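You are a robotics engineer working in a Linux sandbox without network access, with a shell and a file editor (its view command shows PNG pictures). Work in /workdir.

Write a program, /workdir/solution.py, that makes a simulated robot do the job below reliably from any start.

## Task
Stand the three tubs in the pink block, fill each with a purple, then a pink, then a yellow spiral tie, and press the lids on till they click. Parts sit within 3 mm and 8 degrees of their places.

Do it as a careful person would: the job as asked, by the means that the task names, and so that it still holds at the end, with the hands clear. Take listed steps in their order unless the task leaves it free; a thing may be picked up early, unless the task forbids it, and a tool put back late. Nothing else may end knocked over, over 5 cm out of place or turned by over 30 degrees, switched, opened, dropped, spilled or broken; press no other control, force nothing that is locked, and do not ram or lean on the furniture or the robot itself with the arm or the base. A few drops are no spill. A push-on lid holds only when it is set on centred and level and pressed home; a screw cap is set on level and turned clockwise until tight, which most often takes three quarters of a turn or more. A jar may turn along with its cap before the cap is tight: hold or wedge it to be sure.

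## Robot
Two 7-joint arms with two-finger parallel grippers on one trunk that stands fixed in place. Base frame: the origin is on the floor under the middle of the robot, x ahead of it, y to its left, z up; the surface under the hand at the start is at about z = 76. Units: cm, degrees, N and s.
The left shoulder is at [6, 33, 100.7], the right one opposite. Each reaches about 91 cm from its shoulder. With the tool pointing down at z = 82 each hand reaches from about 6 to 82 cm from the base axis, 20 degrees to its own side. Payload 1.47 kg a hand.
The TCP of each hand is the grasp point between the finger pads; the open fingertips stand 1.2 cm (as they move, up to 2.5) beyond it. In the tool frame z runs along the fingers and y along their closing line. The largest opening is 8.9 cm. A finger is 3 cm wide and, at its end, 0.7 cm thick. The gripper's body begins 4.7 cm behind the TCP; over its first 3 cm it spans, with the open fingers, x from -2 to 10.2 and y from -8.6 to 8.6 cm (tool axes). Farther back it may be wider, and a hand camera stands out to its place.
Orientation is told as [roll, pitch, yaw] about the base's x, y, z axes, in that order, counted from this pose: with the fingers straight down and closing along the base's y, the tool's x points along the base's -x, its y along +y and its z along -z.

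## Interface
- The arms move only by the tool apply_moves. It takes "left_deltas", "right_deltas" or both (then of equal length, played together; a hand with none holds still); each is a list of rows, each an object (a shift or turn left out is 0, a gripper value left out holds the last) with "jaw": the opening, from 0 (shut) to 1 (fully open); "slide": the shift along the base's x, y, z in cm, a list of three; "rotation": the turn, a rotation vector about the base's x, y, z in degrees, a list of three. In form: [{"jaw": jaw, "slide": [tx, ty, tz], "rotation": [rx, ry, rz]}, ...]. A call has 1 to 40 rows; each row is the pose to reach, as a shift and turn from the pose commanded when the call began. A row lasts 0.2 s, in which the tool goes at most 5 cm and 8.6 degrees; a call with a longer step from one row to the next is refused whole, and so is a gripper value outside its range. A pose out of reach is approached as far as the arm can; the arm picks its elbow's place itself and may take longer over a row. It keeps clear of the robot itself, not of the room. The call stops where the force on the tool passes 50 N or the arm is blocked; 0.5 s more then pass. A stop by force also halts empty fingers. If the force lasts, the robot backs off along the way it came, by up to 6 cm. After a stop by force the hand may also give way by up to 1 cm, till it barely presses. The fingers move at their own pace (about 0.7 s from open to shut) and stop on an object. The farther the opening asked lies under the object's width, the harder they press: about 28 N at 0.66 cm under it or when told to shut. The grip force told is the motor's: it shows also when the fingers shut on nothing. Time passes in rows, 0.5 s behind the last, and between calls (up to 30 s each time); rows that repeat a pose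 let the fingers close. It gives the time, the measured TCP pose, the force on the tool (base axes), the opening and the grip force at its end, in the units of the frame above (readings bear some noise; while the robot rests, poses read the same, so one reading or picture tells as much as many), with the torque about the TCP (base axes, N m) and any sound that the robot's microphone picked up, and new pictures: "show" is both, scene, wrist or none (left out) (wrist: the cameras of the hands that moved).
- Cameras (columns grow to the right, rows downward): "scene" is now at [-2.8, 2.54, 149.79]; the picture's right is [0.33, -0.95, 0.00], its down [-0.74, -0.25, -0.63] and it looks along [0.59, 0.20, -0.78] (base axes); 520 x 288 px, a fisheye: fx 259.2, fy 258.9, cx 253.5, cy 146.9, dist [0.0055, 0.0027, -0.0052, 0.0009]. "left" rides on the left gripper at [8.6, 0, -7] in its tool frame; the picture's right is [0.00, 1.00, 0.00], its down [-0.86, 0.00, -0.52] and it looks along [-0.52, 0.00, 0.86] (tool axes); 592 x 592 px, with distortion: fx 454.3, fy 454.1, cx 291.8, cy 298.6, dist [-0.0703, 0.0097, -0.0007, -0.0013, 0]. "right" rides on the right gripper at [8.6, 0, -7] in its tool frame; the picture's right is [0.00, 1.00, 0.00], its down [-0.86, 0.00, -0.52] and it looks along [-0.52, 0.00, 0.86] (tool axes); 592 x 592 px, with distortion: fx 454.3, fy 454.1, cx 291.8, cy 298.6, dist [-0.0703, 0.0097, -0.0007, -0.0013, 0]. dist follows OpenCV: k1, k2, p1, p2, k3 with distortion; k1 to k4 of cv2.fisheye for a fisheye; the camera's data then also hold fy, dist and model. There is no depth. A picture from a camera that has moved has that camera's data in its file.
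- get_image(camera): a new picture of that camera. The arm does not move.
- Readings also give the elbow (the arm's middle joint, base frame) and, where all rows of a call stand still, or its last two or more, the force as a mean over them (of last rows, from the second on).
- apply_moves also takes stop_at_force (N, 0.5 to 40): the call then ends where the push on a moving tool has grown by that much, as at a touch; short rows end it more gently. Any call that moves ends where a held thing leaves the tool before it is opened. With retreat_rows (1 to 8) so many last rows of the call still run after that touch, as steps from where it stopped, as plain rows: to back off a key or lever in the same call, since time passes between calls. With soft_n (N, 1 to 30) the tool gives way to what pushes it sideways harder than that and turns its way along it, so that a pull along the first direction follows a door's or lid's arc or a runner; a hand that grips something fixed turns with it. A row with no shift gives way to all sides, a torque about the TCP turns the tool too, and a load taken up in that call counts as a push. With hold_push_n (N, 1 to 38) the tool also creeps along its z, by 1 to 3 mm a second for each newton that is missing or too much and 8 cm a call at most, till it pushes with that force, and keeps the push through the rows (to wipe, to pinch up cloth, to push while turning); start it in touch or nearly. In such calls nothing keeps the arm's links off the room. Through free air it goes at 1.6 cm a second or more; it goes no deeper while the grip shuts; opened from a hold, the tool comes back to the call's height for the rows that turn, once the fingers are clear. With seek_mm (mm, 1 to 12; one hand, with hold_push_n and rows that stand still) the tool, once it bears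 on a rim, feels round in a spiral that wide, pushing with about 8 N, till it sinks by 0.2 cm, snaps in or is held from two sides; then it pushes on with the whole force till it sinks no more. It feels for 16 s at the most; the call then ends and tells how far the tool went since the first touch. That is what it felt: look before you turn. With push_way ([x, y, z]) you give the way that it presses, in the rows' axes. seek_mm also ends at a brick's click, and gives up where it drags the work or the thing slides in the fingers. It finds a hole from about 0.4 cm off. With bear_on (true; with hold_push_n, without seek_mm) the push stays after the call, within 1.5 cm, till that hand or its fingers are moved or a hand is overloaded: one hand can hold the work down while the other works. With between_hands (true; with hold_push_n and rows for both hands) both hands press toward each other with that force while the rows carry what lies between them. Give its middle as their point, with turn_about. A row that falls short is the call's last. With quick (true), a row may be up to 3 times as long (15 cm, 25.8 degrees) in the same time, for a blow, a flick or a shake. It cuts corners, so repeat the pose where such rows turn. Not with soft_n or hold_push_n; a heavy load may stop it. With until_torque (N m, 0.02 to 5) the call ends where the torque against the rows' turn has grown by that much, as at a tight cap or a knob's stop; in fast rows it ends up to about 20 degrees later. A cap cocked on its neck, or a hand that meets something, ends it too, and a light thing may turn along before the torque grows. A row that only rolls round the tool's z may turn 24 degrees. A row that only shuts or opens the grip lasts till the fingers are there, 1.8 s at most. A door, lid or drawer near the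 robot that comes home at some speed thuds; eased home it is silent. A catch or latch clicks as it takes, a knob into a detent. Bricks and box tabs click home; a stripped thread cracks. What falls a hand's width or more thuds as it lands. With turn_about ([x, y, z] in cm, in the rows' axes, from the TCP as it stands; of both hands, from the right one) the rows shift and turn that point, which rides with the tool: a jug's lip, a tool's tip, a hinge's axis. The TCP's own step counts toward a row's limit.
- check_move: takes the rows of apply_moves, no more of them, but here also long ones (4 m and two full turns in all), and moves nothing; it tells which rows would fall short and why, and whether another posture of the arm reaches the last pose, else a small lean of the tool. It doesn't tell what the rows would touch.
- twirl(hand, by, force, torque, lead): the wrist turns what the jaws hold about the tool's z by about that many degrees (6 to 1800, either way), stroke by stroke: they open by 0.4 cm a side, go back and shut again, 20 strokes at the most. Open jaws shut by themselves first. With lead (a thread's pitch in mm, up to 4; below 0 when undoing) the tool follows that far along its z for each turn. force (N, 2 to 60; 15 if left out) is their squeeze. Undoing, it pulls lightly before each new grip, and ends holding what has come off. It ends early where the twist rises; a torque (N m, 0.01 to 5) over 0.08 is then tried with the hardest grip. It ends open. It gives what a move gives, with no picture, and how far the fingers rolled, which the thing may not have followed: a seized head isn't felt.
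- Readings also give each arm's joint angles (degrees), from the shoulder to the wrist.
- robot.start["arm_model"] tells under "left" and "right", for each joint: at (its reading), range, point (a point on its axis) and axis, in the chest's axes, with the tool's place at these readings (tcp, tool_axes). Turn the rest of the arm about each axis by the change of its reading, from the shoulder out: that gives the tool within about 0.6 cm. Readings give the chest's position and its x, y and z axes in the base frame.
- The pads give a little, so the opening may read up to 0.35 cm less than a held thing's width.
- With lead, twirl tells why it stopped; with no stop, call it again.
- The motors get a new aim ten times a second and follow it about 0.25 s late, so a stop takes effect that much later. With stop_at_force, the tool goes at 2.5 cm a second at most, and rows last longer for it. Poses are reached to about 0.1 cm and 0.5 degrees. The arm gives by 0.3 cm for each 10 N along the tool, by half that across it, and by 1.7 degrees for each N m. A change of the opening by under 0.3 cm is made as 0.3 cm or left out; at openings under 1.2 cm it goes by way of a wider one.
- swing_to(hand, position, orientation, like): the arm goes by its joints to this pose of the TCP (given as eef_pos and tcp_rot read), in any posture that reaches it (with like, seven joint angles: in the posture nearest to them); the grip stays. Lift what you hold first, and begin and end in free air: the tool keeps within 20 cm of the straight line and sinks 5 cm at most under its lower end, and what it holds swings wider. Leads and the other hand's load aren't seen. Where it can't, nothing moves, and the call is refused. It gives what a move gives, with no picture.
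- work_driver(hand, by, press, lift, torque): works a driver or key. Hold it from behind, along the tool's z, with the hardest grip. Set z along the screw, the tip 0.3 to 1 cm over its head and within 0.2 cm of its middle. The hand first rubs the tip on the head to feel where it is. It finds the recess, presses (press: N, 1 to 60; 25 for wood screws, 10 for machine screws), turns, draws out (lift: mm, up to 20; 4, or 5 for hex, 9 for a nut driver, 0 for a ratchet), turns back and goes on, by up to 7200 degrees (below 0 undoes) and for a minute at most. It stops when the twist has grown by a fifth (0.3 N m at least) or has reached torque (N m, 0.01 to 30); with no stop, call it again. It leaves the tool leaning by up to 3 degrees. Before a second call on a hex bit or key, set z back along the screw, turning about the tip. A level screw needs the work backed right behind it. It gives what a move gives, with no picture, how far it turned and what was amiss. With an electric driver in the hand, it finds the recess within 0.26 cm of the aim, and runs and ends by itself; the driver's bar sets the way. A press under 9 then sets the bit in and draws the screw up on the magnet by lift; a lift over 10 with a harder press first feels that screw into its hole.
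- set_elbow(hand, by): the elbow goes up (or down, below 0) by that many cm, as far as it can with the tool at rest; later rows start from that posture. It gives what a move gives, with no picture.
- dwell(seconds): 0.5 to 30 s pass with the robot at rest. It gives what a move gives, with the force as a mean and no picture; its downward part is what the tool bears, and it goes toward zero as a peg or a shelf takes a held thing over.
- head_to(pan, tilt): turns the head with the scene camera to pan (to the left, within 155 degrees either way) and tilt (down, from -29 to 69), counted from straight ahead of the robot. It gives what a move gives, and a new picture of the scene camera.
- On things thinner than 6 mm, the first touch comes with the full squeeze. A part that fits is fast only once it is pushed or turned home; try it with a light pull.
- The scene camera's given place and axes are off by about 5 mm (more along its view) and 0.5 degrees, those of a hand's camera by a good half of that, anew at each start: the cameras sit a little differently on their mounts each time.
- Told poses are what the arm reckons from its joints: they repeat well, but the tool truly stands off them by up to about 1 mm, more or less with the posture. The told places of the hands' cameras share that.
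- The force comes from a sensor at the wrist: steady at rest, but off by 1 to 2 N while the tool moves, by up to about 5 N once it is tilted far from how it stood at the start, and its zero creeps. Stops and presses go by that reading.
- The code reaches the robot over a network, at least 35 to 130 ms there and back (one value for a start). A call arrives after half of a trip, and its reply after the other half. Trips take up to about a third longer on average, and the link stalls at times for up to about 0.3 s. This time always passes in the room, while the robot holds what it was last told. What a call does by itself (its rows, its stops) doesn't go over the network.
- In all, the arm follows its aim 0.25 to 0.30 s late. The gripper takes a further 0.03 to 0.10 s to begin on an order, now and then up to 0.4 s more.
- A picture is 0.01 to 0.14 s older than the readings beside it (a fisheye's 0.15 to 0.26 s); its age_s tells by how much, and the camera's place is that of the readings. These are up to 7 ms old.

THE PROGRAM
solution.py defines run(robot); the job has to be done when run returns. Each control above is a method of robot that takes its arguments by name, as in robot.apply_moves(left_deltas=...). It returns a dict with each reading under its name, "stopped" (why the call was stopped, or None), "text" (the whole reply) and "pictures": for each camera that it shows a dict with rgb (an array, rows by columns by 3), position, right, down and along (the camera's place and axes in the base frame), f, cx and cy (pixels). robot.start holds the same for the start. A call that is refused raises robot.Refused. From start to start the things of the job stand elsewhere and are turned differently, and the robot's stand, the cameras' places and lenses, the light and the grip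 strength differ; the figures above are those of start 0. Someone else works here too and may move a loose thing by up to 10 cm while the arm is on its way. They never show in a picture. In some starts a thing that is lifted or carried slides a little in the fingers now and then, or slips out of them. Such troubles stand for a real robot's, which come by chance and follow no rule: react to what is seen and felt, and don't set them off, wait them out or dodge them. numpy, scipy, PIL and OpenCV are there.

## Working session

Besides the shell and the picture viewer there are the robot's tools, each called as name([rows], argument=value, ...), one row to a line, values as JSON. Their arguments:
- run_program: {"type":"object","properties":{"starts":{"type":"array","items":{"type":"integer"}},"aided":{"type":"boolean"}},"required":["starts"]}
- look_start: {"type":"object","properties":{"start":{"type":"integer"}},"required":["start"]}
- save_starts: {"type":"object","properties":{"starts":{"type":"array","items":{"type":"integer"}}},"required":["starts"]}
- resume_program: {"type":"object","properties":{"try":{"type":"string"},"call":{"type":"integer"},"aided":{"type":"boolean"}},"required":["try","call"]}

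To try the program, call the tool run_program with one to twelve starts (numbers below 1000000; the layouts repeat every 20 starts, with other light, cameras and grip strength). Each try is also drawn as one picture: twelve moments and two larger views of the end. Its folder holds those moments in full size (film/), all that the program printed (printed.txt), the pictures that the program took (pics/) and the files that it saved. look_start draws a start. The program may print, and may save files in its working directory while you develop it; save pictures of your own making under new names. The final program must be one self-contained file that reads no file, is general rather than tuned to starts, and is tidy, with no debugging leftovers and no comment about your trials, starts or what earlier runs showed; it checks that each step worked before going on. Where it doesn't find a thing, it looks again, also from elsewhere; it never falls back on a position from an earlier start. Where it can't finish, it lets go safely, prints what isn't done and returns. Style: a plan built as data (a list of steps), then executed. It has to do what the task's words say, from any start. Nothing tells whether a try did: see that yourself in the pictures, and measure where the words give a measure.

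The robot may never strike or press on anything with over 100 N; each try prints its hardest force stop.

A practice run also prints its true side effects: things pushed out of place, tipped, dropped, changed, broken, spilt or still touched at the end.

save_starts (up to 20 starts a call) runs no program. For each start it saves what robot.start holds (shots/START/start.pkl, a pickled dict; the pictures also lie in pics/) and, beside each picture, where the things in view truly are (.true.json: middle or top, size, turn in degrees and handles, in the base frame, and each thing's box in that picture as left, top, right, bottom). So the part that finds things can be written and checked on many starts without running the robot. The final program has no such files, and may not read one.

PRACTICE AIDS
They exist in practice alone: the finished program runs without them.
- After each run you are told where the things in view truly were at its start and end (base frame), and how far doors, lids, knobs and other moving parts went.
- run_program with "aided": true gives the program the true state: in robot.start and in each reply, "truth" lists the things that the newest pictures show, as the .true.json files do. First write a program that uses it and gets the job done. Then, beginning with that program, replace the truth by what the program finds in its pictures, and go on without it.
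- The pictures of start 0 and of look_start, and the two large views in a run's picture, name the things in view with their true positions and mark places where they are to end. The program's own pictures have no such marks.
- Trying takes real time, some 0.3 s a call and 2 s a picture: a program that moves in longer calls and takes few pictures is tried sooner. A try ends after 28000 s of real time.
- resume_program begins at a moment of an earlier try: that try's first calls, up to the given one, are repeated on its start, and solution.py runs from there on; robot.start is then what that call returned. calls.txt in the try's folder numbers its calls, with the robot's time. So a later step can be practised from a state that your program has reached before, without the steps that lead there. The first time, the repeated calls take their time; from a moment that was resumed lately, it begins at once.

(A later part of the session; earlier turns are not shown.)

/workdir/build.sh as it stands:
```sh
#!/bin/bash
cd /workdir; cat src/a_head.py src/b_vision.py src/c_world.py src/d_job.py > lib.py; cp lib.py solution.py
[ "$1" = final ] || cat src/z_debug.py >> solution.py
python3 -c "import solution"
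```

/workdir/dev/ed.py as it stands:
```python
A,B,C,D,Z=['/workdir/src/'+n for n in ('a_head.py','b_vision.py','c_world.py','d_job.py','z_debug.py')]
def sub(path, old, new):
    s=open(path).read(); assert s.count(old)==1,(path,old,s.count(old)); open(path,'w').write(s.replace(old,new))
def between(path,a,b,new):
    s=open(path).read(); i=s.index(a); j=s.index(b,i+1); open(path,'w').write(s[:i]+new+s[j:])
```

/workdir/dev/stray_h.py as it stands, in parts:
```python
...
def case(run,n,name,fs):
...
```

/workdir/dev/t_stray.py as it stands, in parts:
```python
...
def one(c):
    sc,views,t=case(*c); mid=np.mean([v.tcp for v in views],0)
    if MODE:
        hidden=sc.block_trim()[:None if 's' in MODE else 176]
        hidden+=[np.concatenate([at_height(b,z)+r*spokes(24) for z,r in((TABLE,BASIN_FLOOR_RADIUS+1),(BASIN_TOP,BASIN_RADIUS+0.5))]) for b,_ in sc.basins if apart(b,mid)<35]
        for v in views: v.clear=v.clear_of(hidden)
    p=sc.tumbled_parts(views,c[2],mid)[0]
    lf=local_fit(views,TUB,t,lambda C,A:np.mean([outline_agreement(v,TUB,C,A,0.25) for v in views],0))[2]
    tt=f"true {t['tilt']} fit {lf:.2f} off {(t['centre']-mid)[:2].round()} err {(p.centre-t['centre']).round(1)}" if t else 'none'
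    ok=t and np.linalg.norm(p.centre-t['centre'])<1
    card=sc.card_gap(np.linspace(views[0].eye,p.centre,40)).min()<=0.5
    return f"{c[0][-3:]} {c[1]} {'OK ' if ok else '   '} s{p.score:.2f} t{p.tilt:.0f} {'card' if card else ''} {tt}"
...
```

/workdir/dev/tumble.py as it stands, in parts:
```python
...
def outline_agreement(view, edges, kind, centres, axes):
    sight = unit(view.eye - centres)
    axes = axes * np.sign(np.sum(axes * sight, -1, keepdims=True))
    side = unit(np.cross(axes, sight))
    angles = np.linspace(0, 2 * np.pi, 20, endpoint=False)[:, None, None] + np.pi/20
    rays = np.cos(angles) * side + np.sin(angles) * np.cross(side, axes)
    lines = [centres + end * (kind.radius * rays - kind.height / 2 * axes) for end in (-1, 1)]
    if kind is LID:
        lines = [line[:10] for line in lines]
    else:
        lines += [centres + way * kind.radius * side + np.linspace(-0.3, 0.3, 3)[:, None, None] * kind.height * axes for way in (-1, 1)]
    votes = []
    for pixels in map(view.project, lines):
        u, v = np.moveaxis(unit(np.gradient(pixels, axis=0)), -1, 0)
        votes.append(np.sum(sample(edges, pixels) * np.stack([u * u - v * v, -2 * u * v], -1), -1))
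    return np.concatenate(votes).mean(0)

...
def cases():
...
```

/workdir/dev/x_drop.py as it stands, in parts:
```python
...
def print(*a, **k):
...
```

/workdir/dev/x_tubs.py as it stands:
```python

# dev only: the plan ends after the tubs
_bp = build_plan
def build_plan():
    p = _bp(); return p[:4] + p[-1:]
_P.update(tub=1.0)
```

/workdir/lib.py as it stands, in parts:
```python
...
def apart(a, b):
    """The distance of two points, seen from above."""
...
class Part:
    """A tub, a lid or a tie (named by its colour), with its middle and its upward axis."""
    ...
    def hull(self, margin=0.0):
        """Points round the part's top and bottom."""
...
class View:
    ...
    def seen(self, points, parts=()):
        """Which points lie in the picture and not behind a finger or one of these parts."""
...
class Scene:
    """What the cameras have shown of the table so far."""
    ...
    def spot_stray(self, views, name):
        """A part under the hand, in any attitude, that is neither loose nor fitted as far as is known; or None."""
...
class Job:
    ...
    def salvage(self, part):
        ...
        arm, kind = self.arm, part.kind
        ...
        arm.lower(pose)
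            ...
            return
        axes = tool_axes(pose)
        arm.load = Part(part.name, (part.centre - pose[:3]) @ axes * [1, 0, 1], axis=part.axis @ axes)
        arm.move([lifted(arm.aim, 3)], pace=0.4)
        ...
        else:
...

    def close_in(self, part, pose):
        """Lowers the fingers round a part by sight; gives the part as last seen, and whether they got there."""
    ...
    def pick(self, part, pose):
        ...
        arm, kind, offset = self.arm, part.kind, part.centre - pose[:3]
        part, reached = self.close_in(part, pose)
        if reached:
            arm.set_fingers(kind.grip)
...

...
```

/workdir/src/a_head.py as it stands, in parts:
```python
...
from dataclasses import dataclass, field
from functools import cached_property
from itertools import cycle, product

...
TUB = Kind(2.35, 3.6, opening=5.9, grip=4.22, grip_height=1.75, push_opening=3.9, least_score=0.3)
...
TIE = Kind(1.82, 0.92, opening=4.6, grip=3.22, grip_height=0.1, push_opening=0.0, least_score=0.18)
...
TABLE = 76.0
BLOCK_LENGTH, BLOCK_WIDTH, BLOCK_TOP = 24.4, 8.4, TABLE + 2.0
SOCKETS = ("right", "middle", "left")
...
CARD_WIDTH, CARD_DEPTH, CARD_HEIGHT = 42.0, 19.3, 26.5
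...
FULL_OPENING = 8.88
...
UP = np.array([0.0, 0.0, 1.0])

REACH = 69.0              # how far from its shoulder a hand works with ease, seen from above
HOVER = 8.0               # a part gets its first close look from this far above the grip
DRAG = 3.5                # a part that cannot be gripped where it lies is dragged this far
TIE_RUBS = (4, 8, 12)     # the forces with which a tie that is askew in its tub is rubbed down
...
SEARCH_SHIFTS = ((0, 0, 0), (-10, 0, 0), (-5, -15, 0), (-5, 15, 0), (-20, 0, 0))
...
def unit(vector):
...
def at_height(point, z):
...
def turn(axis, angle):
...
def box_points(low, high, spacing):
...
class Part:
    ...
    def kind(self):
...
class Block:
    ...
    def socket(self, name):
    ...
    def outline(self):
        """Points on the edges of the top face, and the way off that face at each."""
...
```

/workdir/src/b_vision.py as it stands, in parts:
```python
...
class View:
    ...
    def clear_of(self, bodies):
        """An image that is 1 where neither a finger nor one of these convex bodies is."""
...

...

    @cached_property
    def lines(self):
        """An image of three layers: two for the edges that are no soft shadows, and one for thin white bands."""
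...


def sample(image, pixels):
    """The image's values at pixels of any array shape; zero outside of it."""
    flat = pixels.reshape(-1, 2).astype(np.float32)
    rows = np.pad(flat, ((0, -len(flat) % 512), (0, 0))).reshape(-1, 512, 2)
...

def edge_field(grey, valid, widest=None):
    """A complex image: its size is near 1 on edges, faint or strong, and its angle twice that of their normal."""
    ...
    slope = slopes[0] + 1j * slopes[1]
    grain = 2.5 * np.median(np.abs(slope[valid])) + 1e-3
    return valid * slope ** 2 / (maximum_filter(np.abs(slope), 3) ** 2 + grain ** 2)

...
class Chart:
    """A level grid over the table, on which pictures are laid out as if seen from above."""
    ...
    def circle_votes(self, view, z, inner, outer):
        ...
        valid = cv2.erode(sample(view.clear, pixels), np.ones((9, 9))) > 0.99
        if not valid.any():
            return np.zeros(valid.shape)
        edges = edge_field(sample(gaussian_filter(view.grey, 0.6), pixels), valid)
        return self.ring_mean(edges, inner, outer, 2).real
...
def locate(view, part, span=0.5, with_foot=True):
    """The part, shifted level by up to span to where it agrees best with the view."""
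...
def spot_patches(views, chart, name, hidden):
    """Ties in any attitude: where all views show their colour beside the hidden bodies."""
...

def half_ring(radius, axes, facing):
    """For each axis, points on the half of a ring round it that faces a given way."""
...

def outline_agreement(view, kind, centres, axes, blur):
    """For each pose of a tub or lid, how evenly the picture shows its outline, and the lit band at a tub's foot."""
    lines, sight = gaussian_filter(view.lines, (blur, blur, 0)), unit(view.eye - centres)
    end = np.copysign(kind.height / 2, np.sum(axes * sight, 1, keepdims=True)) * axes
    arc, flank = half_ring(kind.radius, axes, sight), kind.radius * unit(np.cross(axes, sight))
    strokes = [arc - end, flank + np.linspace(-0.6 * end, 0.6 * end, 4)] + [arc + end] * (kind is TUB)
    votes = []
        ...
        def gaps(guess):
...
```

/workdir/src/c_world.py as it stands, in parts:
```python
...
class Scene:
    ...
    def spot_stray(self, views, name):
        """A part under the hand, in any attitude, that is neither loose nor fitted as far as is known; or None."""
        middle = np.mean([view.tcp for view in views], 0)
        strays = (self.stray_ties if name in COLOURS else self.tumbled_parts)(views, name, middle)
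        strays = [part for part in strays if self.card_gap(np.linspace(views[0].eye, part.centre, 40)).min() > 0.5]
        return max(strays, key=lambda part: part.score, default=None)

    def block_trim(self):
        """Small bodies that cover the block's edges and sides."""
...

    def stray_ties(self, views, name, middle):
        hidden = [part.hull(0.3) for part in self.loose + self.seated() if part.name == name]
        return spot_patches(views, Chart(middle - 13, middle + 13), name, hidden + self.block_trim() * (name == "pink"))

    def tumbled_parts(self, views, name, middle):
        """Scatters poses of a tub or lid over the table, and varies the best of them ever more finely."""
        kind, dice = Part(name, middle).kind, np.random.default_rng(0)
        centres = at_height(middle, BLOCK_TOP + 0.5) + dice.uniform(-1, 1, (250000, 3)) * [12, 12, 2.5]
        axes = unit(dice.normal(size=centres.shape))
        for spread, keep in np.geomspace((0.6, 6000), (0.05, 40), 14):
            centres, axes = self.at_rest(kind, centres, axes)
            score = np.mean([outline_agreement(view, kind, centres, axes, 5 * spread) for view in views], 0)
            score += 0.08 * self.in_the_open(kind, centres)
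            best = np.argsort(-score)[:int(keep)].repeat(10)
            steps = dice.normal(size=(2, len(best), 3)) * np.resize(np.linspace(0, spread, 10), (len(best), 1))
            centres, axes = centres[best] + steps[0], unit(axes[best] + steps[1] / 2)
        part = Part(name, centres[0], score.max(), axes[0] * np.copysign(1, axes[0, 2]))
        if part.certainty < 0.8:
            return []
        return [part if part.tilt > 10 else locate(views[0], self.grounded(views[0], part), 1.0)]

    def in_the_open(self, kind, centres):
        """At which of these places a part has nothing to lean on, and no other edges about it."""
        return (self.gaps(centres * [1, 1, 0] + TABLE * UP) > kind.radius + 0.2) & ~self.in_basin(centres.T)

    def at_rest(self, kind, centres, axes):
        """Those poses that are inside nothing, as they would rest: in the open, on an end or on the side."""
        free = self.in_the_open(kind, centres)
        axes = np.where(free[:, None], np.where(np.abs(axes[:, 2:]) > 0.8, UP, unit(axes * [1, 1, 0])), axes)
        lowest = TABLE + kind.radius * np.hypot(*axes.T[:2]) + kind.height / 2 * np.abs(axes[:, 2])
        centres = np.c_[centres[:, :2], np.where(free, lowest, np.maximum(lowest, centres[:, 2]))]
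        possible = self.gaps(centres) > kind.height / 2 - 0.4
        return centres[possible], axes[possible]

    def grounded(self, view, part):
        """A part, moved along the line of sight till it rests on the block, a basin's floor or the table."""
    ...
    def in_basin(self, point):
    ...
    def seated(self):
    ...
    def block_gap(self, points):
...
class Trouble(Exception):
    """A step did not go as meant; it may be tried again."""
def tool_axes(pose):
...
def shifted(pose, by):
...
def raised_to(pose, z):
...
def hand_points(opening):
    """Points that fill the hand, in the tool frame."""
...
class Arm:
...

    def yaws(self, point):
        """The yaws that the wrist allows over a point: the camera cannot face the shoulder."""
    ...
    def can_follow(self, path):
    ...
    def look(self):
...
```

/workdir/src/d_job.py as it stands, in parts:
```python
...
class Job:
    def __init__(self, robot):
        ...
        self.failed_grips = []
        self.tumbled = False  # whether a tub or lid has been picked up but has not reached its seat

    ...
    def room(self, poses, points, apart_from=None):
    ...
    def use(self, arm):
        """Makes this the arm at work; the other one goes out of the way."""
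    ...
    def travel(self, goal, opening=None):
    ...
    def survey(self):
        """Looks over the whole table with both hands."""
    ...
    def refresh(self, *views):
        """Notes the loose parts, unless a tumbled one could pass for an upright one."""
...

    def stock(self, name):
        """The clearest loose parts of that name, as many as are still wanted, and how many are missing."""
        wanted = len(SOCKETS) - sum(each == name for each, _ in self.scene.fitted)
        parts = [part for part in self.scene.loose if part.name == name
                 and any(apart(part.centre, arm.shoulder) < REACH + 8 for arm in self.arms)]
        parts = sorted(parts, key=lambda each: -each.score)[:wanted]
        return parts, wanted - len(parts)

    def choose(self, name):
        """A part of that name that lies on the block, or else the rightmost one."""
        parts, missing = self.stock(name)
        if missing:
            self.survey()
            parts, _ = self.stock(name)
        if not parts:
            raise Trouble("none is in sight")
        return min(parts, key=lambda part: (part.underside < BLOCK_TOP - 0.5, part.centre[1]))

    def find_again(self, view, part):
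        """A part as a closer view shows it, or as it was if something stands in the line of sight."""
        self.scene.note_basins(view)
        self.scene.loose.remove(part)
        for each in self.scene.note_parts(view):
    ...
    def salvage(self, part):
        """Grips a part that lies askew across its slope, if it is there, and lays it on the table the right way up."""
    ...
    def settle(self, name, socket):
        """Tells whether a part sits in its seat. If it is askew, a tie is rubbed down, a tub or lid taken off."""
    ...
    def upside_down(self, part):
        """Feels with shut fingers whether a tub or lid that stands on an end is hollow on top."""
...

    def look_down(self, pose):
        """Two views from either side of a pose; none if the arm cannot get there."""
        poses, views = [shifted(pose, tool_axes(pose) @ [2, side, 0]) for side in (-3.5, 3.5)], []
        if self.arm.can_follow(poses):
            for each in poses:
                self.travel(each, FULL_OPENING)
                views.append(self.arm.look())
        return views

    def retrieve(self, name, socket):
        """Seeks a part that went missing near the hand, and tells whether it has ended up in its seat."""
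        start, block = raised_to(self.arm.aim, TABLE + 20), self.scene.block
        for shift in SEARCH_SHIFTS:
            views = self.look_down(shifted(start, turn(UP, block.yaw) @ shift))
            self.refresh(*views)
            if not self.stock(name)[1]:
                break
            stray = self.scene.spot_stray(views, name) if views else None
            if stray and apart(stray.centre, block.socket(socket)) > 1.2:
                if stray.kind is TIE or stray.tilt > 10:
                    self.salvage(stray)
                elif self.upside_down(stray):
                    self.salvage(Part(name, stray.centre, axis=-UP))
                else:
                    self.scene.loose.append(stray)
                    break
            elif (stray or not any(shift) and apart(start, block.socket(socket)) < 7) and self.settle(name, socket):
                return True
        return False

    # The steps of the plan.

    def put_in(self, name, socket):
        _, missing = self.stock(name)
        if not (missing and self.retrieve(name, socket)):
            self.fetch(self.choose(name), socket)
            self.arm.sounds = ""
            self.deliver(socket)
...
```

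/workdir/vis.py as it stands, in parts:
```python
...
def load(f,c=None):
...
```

```bash
cd /workdir && ls /tmp/cases.pkl; grep -l "DROP lid" runs/*/log.txt | tr '\n' ' '; python3 - <<'E'
import sys; sys.path.insert(0,'dev')
from ed import *
sub(C,"""            score += 0.08 * self.in_the_open(kind, centres)
""","")
between(C,"    def in_the_open(","    def grounded(",'''    def at_rest(self, kind, centres, axes):
        """Those poses that are inside nothing, as they would rest: with nothing to lean on, on an end or the side."""
        free = (self.gaps(centres * [1, 1, 0] + TABLE * UP) > kind.radius + 0.2) & ~self.in_basin(centres.T)
        axes = np.where(free[:, None], np.where(np.abs(axes[:, 2:]) > 0.8, UP, unit(axes * [1, 1, 0])), axes)
        lowest = TABLE + kind.radius * np.hypot(*axes.T[:2]) + kind.height / 2 * np.abs(axes[:, 2])
        centres = np.c_[centres[:, :2], np.where(free, lowest, np.maximum(lowest, centres[:, 2]))]
        possible = self.gaps(centres) > kind.height / 2 - 0.4
        return centres[possible], axes[possible]

''')
sub(B,"np.linspace(-0.6 * end, 0.6 * end, 4)]","np.linspace(-0.8 * end, 0.8 * end, 12 if kind is TUB else 4)]")
sub(C,'''        middle = np.mean([view.tcp for view in views], 0)
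''','''        middle = np.mean([view.tcp for view in views], 0)
        for view in views * bool(self.card):
            foot = box_points((-1, -CARD_WIDTH / 2, 0), (CARD_DEPTH, CARD_WIDTH / 2, 0), 3)
            view.clear = view.clear_of([foot @ turn(UP, self.card[1]).T + self.card[0]])
''')
E
./build.sh; sed -i 's/p=sc.tumbled_parts(views,c\[2\],mid)\[0\]/sc.card_gap0=sc.card_gap; p=sc.spot_stray(views,c[2]) or Part("tub",mid,0.0)/' dev/t_stray.py;  time OMP_NUM_THREADS=1 python3 dev/t_stray.py 022 tub
```

```text
/tmp/cases.pkl
runs/014_start200/log.txt runs/014_start201/log.txt runs/014_start202/log.txt runs/014_start204/log.txt runs/015_start206/log.txt runs/015_start207/log.txt runs/015_start208/log.txt runs/015_start209/log.txt runs/016_start210/log.txt runs/016_start211/log.txt runs/016_start212/log.txt runs/016_start213/log.txt runs/016_start214/log.txt 215 36 OK  s0.52 t90  true 90 fit 0.49 off [-6. -2.] err [-0.1 -0.  -0.1]
215 135 OK  s0.59 t42  true 42 fit 0.51 off [-4. -0.] err [-0.1 -0.1  0.1]
215 144 OK  s0.24 t42  true 42 fit 0.21 off [6. 2.] err [-0.2 -0.1  0.3]
215 154     s0.18 t23  true 32 fit 0.27 off [-3. 14.] err [ 0.2 -1.3  0.2]
215 163     s0.14 t57  true 32 fit 0.24 off [  5. -15.] err [1.9 4.8 2.9]
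215 172     s0.21 t41  true 32 fit 0.25 off [15.  3.] err [-16.3   6.2   0.2]
215 201 OK  s0.29 t31  true 32 fit 0.28 off [3. 1.] err [-0.1 -0.1  0.1]
216 36 OK  s0.37 t21  true 22 fit 0.33 off [ 2. -0.] err [-0.  0. -0.]
216 45 OK  s0.46 t21  true 22 fit 0.45 off [12. -0.] err [ 0.1  0.  -0.2]
216 54     s0.19 t53  true 21 fit 0.23 off [ 7. 15.] err [-2.  -1.5 -0.1]
216 59     s0.17 t22  true 21 fit 0.35 off [  7. -15.] err [ 0.2 15.7 -0.5]
216 68     s0.20 t30  true 21 fit 0.18 off [22. -1.] err [-18.7  -5.8  -0.3]
216 445 OK  s0.51 t90  true 90 fit 0.49 off [-6. -2.] err [-0.1 -0.  -0.1]
216 543 OK  s0.23 t19  true 20 fit 0.20 off [2. 1.] err [ 0.3  0.1 -0.5]
217 36 OK  s0.58 t40  true 38 fit 0.53 off [ 2. -6.] err [-0.1 -0.2  0.1]
217 48 OK  s0.58 t33  true 33 fit 0.56 off [12. -5.] err [-0.1 -0.2  0.1]
217 99 OK  s0.33 t20  true 21 fit 0.29 off [2. 0.] err [ 0.1 -0.2 -0.3]
217 154 OK  s0.32 t38  true 39 fit 0.28 off [2. 6.] err [-0.1 -0.1  0.2]
217 165 OK  s0.32 t30  true 31 fit 0.30 off [11.  8.] err [-0.1 -0.1  0.1]
217 179 OK  s0.39 t30  true 31 fit 0.35 off [ 8. -7.] err [-0.1 -0.1  0.2]
219 74 OK  s0.56 t90  true 90 fit 0.56 off [-6. -1.] err [ 0.   0.  -0.1]
219 145 OK  s0.45 t33  true 34 fit 0.32 off [-4. -0.] err [-0.1  0.   0.3]
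220 34 OK  s0.45 t22  true 22 fit 0.43 off [2. 0.] err [0.1 0.  0.1]
220 43 OK  s0.51 t21  true 22 fit 0.50 off [12. -0.] err [ 0.2 -0.   0.1]
220 134 OK  s0.52 t90  true 90 fit 0.51 off [-6.  1.] err [ 0.   0.  -0.1]
220 143 OK  s0.62 t90  true 90 fit 0.54 off [4. 1.] err [-0.  -0.  -0.1]
220 148     s0.14 t52  true 90 fit 0.25 off [-1. 16.] err [ 5.7 -2.5  1.2]
220 157 OK  s0.25 t90  true 90 fit 0.23 off [ -2. -14.] err [ 0.   0.  -0.1]
220 162     s0.19 t21  true 90 fit 0.61 off [14.  0.] err [-14.2  10.2   0.2]
real	2m50.696s
user	4m35.846s
sys	0m42.825s
```

```bash
cd /workdir && cp /tmp/cases.pkl dev/cases.pkl; cat > dev/t_stray2.py <<'E'
import sys,os; sys.path.insert(0,'/workdir/dev')
from stray_h import *
import lib
from multiprocessing import Pool
lib.Part.certainty=property(lambda s:9)
_l=lib.locate
lib.locate=lambda v,p,s:Part(p.name,_l(v,p,s).centre,S[0])
_g=Scene.grounded; S=[0]
def g(s,v,p): S[0]=p.score; return _g(s,v,p)
Scene.grounded=g
def one(x):
    f0,f1,(nm,c,tilt)=x; c=np.array(c); name=NT[nm]
    sc,views,t=case('',0,name,[f0,f1]); sc.loose=[p for p in sc.loose if apart(p.centre,c)>0.5]
    mid=np.mean([v.tcp for v in views],0)
    p=sc.spot_stray(views,name) or Part(name,mid,0.0)
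    return f"{f1[-13:-4]} {name} {'OK ' if np.linalg.norm(p.centre-c)<1 else '   '} s{p.score:.2f} t{p.tilt:.0f} true {tilt} off {(c-mid)[:2].round()} err {(p.centre-c).round(1)} base {apart(views[0].tcp,views[1].tcp):.0f} vis {[round(float(v.seen(Part(name,c).hull()).mean()),1) for v in views]}"
if __name__=='__main__':
    with Pool(2) as P:
        for r in P.imap(one,pickle.load(open('/workdir/dev/cases.pkl','rb'))): print(r,flush=True)
E
time OMP_NUM_THREADS=1 python3 dev/t_stray2.py
```

```text
200/v0052 tub OK  s0.27 t90 true 90 off [-9.  0.] err [-0.2 -0.  -0.1] base 0 vis [0.7, 0.6]
200/v0250 tub     s0.07 t34 true 90 off [ 9. 14.] err [-9.9 -7.6  2.8] base 0 vis [0.2, 0.0]
200/v0425 tub     s0.22 t90 true 90 off [ 2. 11.] err [-0.2  1.7  0. ] base 21 vis [1.0, 0.0]
201/v0063 tub     s0.14 t36 true 16 off [  4. -27.] err [ 1.7 27.3  2.4] base 0 vis [0.0, 0.0]
201/v0427 tub OK  s0.34 t15 true 16 off [-1.  3.] err [-0.   0.1  0.1] base 1 vis [1.0, 1.0]
202/v0085 tub OK  s0.29 t19 true 20 off [ 0. -0.] err [-0.1  0.  -0.4] base 0 vis [1.0, 1.0]
204/v0064 tub OK  s0.30 t21 true 20 off [ 0. -0.] err [-0.1  0.1  0.3] base 0 vis [1.0, 1.0]
206/v0544 lid OK  s0.39 t0 true 180 off [-0. -0.] err [-0.1  0.   0. ] base 0 vis [1.0, 1.0]
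206/v0555 lid OK  s0.31 t0 true 180 off [-2. -0.] err [-0.   0.1  0. ] base 3 vis [1.0, 1.0]
206/v0566 lid OK  s0.34 t0 true 180 off [-1. -0.] err [-0.   0.1  0. ] base 3 vis [1.0, 1.0]
206/v0577 lid OK  s0.52 t0 true 180 off [ 0. -0.] err [-0.   0.1  0. ] base 0 vis [1.0, 1.0]
206/v0588 lid OK  s0.45 t0 true 180 off [-0. -0.] err [-0.   0.1  0. ] base 1 vis [1.0, 1.0]
206/v0599 lid OK  s0.47 t0 true 180 off [-0. -1.] err [-0.1  0.1  0. ] base 2 vis [1.0, 1.0]
206/v0627 lid     s0.24 t19 true 180 off [20. -4.] err [-20.    3.9   0.9] base 0 vis [0.6, 0.0]
207/v0576 lid OK  s0.58 t38 true 34 off [-0. -0.] err [-0.1 -0.1  0.2] base 10 vis [1.0, 1.0]
208/v0559 lid OK  s0.45 t0 true 180 off [-1. -5.] err [ 0.1 -0.   0. ] base 9 vis [1.0, 1.0]
208/v0642 lid     s0.65 t0 true 151 off [ 3. -4.] err [ 0.6 -0.3 -1.2] base 6 vis [1.0, 1.0]
210/v0500 lid OK  s0.59 t40 true 37 off [-2.  0.] err [0.2 0.1 0.1] base 6 vis [1.0, 1.0]
210/v0555 lid OK  s0.58 t43 true 39 off [-3.  1.] err [0.1 0.1 0.1] base 6 vis [1.0, 1.0]
210/v0610 lid OK  s0.58 t48 true 45 off [-2.  2.] err [0.1 0.1 0.1] base 6 vis [1.0, 1.0]
211/v0493 lid OK  s0.61 t39 true 37 off [-2.  0.] err [ 0.  -0.   0.1] base 6 vis [1.0, 1.0]
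211/v0548 lid OK  s0.59 t43 true 40 off [-2.  0.] err [-0.  -0.   0.1] base 6 vis [1.0, 1.0]
211/v0603 lid OK  s0.62 t48 true 47 off [-3. -0.] err [0. 0. 0.] base 6 vis [1.0, 1.0]
212/v0475 lid     s0.28 t49 true 180 off [-8. -2.] err [9.8 2.1 4. ] base 6 vis [0.8, 0.8]
212/v0507 lid OK  s0.43 t0 true 180 off [2. 0.] err [0.1 0.1 0. ] base 6 vis [1.0, 1.0]
212/v0598 lid OK  s0.37 t0 true 180 off [ 0. -0.] err [0.1 0.  0. ] base 0 vis [1.0, 1.0]
213/v0454 lid OK  s0.32 t0 true 180 off [-7. -1.] err [-0.1 -0.   0. ] base 6 vis [1.0, 1.0]
213/v0469 lid OK  s0.48 t0 true 180 off [0. 0.] err [-0.1 -0.1  0. ] base 0 vis [1.0, 1.0]
213/v0669 lid OK  s0.57 t37 true 146 off [-3. -0.] err [-0.1 -0.   0.1] base 6 vis [1.0, 1.0]
213/v0724 lid     s0.50 t0 true 180 off [1. 0.] err [ 0.9  0.5 -2.2] base 6 vis [1.0, 1.0]
214/v0613 lid OK  s0.63 t40 true 37 off [-3. -1.] err [-0.   0.2  0.2] base 6 vis [1.0, 1.0]
214/v0668 lid OK  s0.64 t42 true 38 off [-3.  0.] err [-0.1  0.2  0.2] base 6 vis [1.0, 1.0]
215/v0033 tub OK  s0.28 t90 true 90 off [-8. -2.] err [-0.2 -0.  -0.1] base 0 vis [0.7, 0.6]
215/v0090 tub     s0.14 t52 true 90 off [  9. -25.] err [-2.6 24.6  1.7] base 0 vis [0.0, 0.0]
216/v0033 tub OK  s0.42 t21 true 22 off [-0. -0.] err [-0.1  0.   0. ] base 0 vis [1.0, 1.0]
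216/v0080 tub OK  s0.37 t35 true 35 off [-3.  0.] err [-0.1 -0.   0.2] base 7 vis [1.0, 1.0]
217/v0033 tub OK  s0.62 t42 true 37 off [ 0. -6.] err [-0.1 -0.1  0.2] base 0 vis [1.0, 1.0]
217/v0058 tub OK  s0.28 t29 true 31 off [ 11. -12.] err [-0.1 -0.2  0.1] base 0 vis [0.7, 0.1]
219/v0094 tub OK  s0.37 t37 true 37 off [-2. -0.] err [-0.   0.   0.2] base 6 vis [1.0, 1.0]
220/v0039 tub OK  s0.56 t21 true 23 off [-1.  0.] err [ 0.1 -0.   0. ] base 0 vis [1.0, 1.0]
220/v0114 tub OK  s0.31 t90 true 90 off [-8.  1.] err [ 0.1  0.1 -0.1] base 0 vis [0.7, 0.6]
real	3m11.095s
user	5m16.011s
sys	0m44.844s
```

```bash
cd /workdir && python3 - <<'E'
import sys; sys.path.insert(0,'dev')
from ed import *
sub(A,"from functools import cached_property\n","")
between(B,"\n    @cached_property","\n\ndef sample(","")
sub(B,"def half_ring(",'''def line_image(view, hidden):
    """An image of three layers: two for the edges that are no soft shadows, and one for thin white bands."""
    valid = cv2.erode(view.clear_of(hidden), np.ones((9, 9))) > 0
    edges = edge_field(gaussian_filter(view.grey, 0.6), valid, widest=6)
    ridges = cv2.morphologyEx(view.tone.min(2), cv2.MORPH_TOPHAT, np.ones((15, 15)))
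    bands = np.clip(ridges / 0.15 - 0.3, 0, 1) * (np.ptp(view.tone, axis=2) < 0.18) * valid
    return np.float32(np.dstack([edges.real, edges.imag, bands]))


def half_ring(''')
sub(B,"def outline_agreement(view, kind, centres, axes, blur):","def outline_agreement(view, lines, kind, centres, axes):")
sub(B,"how evenly the picture shows its outline, and the lit band at a tub's foot.","how evenly the lines show its outline, and the lit band at a tub's foot.")
sub(B,"    lines, sight = gaussian_filter(view.lines, (blur, blur, 0)), unit(view.eye - centres)\n","    sight = unit(view.eye - centres)\n")
sub(B,"    grain = 2.5 * np.median(np.abs(slope[valid])) + 1e-3\n","    grain = 2.5 * np.median(np.abs(slope[valid])) + 1e-3 if valid.any() else 1.0\n")
sub(B,"""        if not valid.any():
            return np.zeros(valid.shape)
""","")
sub(C,'''        for view in views * bool(self.card):
            foot = box_points((-1, -CARD_WIDTH / 2, 0), (CARD_DEPTH, CARD_WIDTH / 2, 0), 3)
            view.clear = view.clear_of([foot @ turn(UP, self.card[1]).T + self.card[0]])
''','')
between(C,"    def block_trim(","    def at_rest(",'''    def stray_ties(self, views, name, middle):
        hidden = [part.hull(0.3) for part in self.loose + self.seated() if part.name == name]
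        if name == "pink":
            for point in self.block.outline()[0]:
                depth = BLOCK_TOP - TABLE if self.block_gap(at_height(point, TABLE)) > -0.1 else 0
                hidden.append(point + box_points((-0.3, -0.3, -depth), (0.3, 0.3, 0), 2))
        return spot_patches(views, Chart(middle - 13, middle + 13), name, hidden)

    def tumbled_parts(self, views, name, middle):
        """Scatters poses of a tub or lid over the table, and varies the best of them ever more finely."""
        foot = box_points((-1, -CARD_WIDTH / 2, 0), (CARD_DEPTH, CARD_WIDTH / 2, 0), 3)
        hidden = [foot @ turn(UP, self.card[1]).T + self.card[0]] if self.card else []
        images = [line_image(view, hidden) for view in views]
        kind, dice = Part(name, middle).kind, np.random.default_rng(0)
        centres = at_height(middle, BLOCK_TOP + 0.5) + dice.uniform(-1, 1, (250000, 3)) * [12, 12, 2.5]
        axes = unit(dice.normal(size=centres.shape))
        for spread, keep in np.geomspace((0.6, 6000), (0.05, 40), 14):
            centres, axes = self.at_rest(kind, centres, axes)
            blurred = [gaussian_filter(image, (5 * spread, 5 * spread, 0)) for image in images]
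            score = np.mean([outline_agreement(*each, kind, centres, axes) for each in zip(views, blurred)], 0)
            best = np.argsort(-score)[:int(keep)].repeat(10)
            steps = dice.normal(size=(2, len(best), 3)) * np.resize(np.linspace(0, spread, 10), (len(best), 1))
            centres, axes = centres[best] + steps[0], unit(axes[best] + steps[1] / 2)
        part = Part(name, centres[0], score.max(), axes[0] * np.copysign(1, axes[0, 2]))
        if part.certainty < 0.7:
            return []
        return [part if part.tilt > 10 else locate(views[0], self.grounded(views[0], part), 1.0)]

''')
# control flow
sub(A,"REACH = 69.0              # how far from its shoulder a hand works with ease, seen from above\n","REACH = 69.0              # how far from its shoulder a hand works with ease, seen from above\nNEAREST = 22.0            # a hand that is at work keeps this far ahead of the trunk's middle\n")
sub(C,"    def yaws(self, point):",'''    def reaches(self, point):
        return point[0] > NEAREST and apart(point, self.shoulder) < REACH + 8

    def yaws(self, point):''')
sub(D,"""        self.tumbled = False  # whether""","""        self.search = None    # the arm and the pose from which a missing part was first sought
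        self.tumbled = False  # whether""")
between(D,"    def look_down(","    # The steps of the plan.",'''    def look_down(self, pose):
        """Two views from either side of a pose; none if the arm cannot get there."""
        poses, views = [shifted(pose, tool_axes(pose) @ [2, side, 0]) for side in (-3.5, 3.5)], []
        if self.arm.reaches(pose) and self.room(poses, hand_points(FULL_OPENING)) > 0.5 and self.arm.can_follow(poses):
            for each in poses:
                self.travel(each, FULL_OPENING)
                views.append(self.arm.look())
        return views

    def take_back(self, stray):
        """Counts a stray part among the loose ones if it stands the right way up, or else sets it right."""
        if stray.kind is TIE or stray.tilt > 10:
            self.salvage(stray)
        elif self.upside_down(stray):
            self.salvage(Part(stray.name, stray.centre, axis=-UP))
        else:
            self.scene.loose.append(stray)

    def retrieve(self, name, socket):
        """Seeks a part round where it went missing, and tells whether it has ended up in its seat."""
        arm, start = self.search = self.search or (self.arm, raised_to(self.arm.aim, TABLE + 20))
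        seat = self.scene.block.socket(socket)
        self.use(arm)
        for shift in SEARCH_SHIFTS:
            views = self.look_down(shifted(start, turn(UP, self.scene.block.yaw) @ shift))
            self.refresh(*views)
            stray = self.scene.spot_stray(views, name) if views and self.missing(name) else None
            at_seat = stray and apart(stray.centre, seat) < 1.2
            if stray and not at_seat and arm.reaches(stray.centre):
                self.take_back(stray)
            if not self.missing(name):
                break
            if (at_seat or not any(shift) and apart(start, seat) < 7) and self.settle(name, socket):
                return True
        return False

''')
between(D,"    def stock(","    def find_again(",'''    def stock(self, name):
        """The loose parts of that name that are in reach, clearest first."""
        parts = [part for part in self.scene.loose if part.name == name
                 and any(apart(part.centre, arm.shoulder) < REACH + 8 for arm in self.arms)]
        return sorted(parts, key=lambda each: -each.score)

    def wanted(self, name):
        return len(SOCKETS) - sum(each == name for each, _ in self.scene.fitted)

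    def missing(self, name):
        return len(self.stock(name)) < self.wanted(name)

    def choose(self, name):
        """A part of that name that lies on the block, or else the rightmost one."""
        if self.missing(name):
            self.survey()
        parts = self.stock(name)[:self.wanted(name)]
        if not parts:
            raise Trouble("none is in sight")
        return min(parts, key=lambda part: (part.underside < BLOCK_TOP - 0.5, part.centre[1]))

''')
sub(D,"""        _, missing = self.stock(name)
        if not (missing and self.retrieve(name, socket)):""","""        if not (self.missing(name) and self.retrieve(name, socket)):""")
E
grep -n "tumbled" src/d_job.py; python3 - <<'E'
import sys,glob,json
xs=[]
for f in glob.glob('/workdir/shots/*/pics/*.true.json'):
    for t in json.load(open(f)):
        if isinstance(t,dict) and t.get('name') in('tub lid','tie tub','spiral hair tie'): xs.append((t['centre'][0],t['centre'][1],t['name']))
print(sorted(set(xs))[:8])
E
```

```text
11:        self.tumbled = False  # whether a tub or lid has been picked up but has not reached its seat
95:        """Notes the loose parts, unless a tumbled one could pass for an upright one."""
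96:        if not self.tumbled:
227:        self.tumbled = kind is not TIE
445:        self.tumbled = False
[]
```

```bash
cd /workdir && python3 - <<'E'
import sys; sys.path.insert(0,'dev')
from ed import *
sub(D,"""        part, reached = self.close_in(part, pose)
""","""        self.search = None
        part, reached = self.close_in(part, pose)
""")
sub(D,"""        axes = tool_axes(pose)
        arm.load =""","""        axes, self.search = tool_axes(pose), None
        arm.load =""")
E
./build.sh && cat dev/x_drop.py dev/x_tubs.py >> solution.py && awk 'length>120' lib.py
```

```text
    strokes = [arc - end, flank + np.linspace(-0.8 * end, 0.8 * end, 12 if kind is TUB else 4)] + [arc + end] * (kind is TUB)
```

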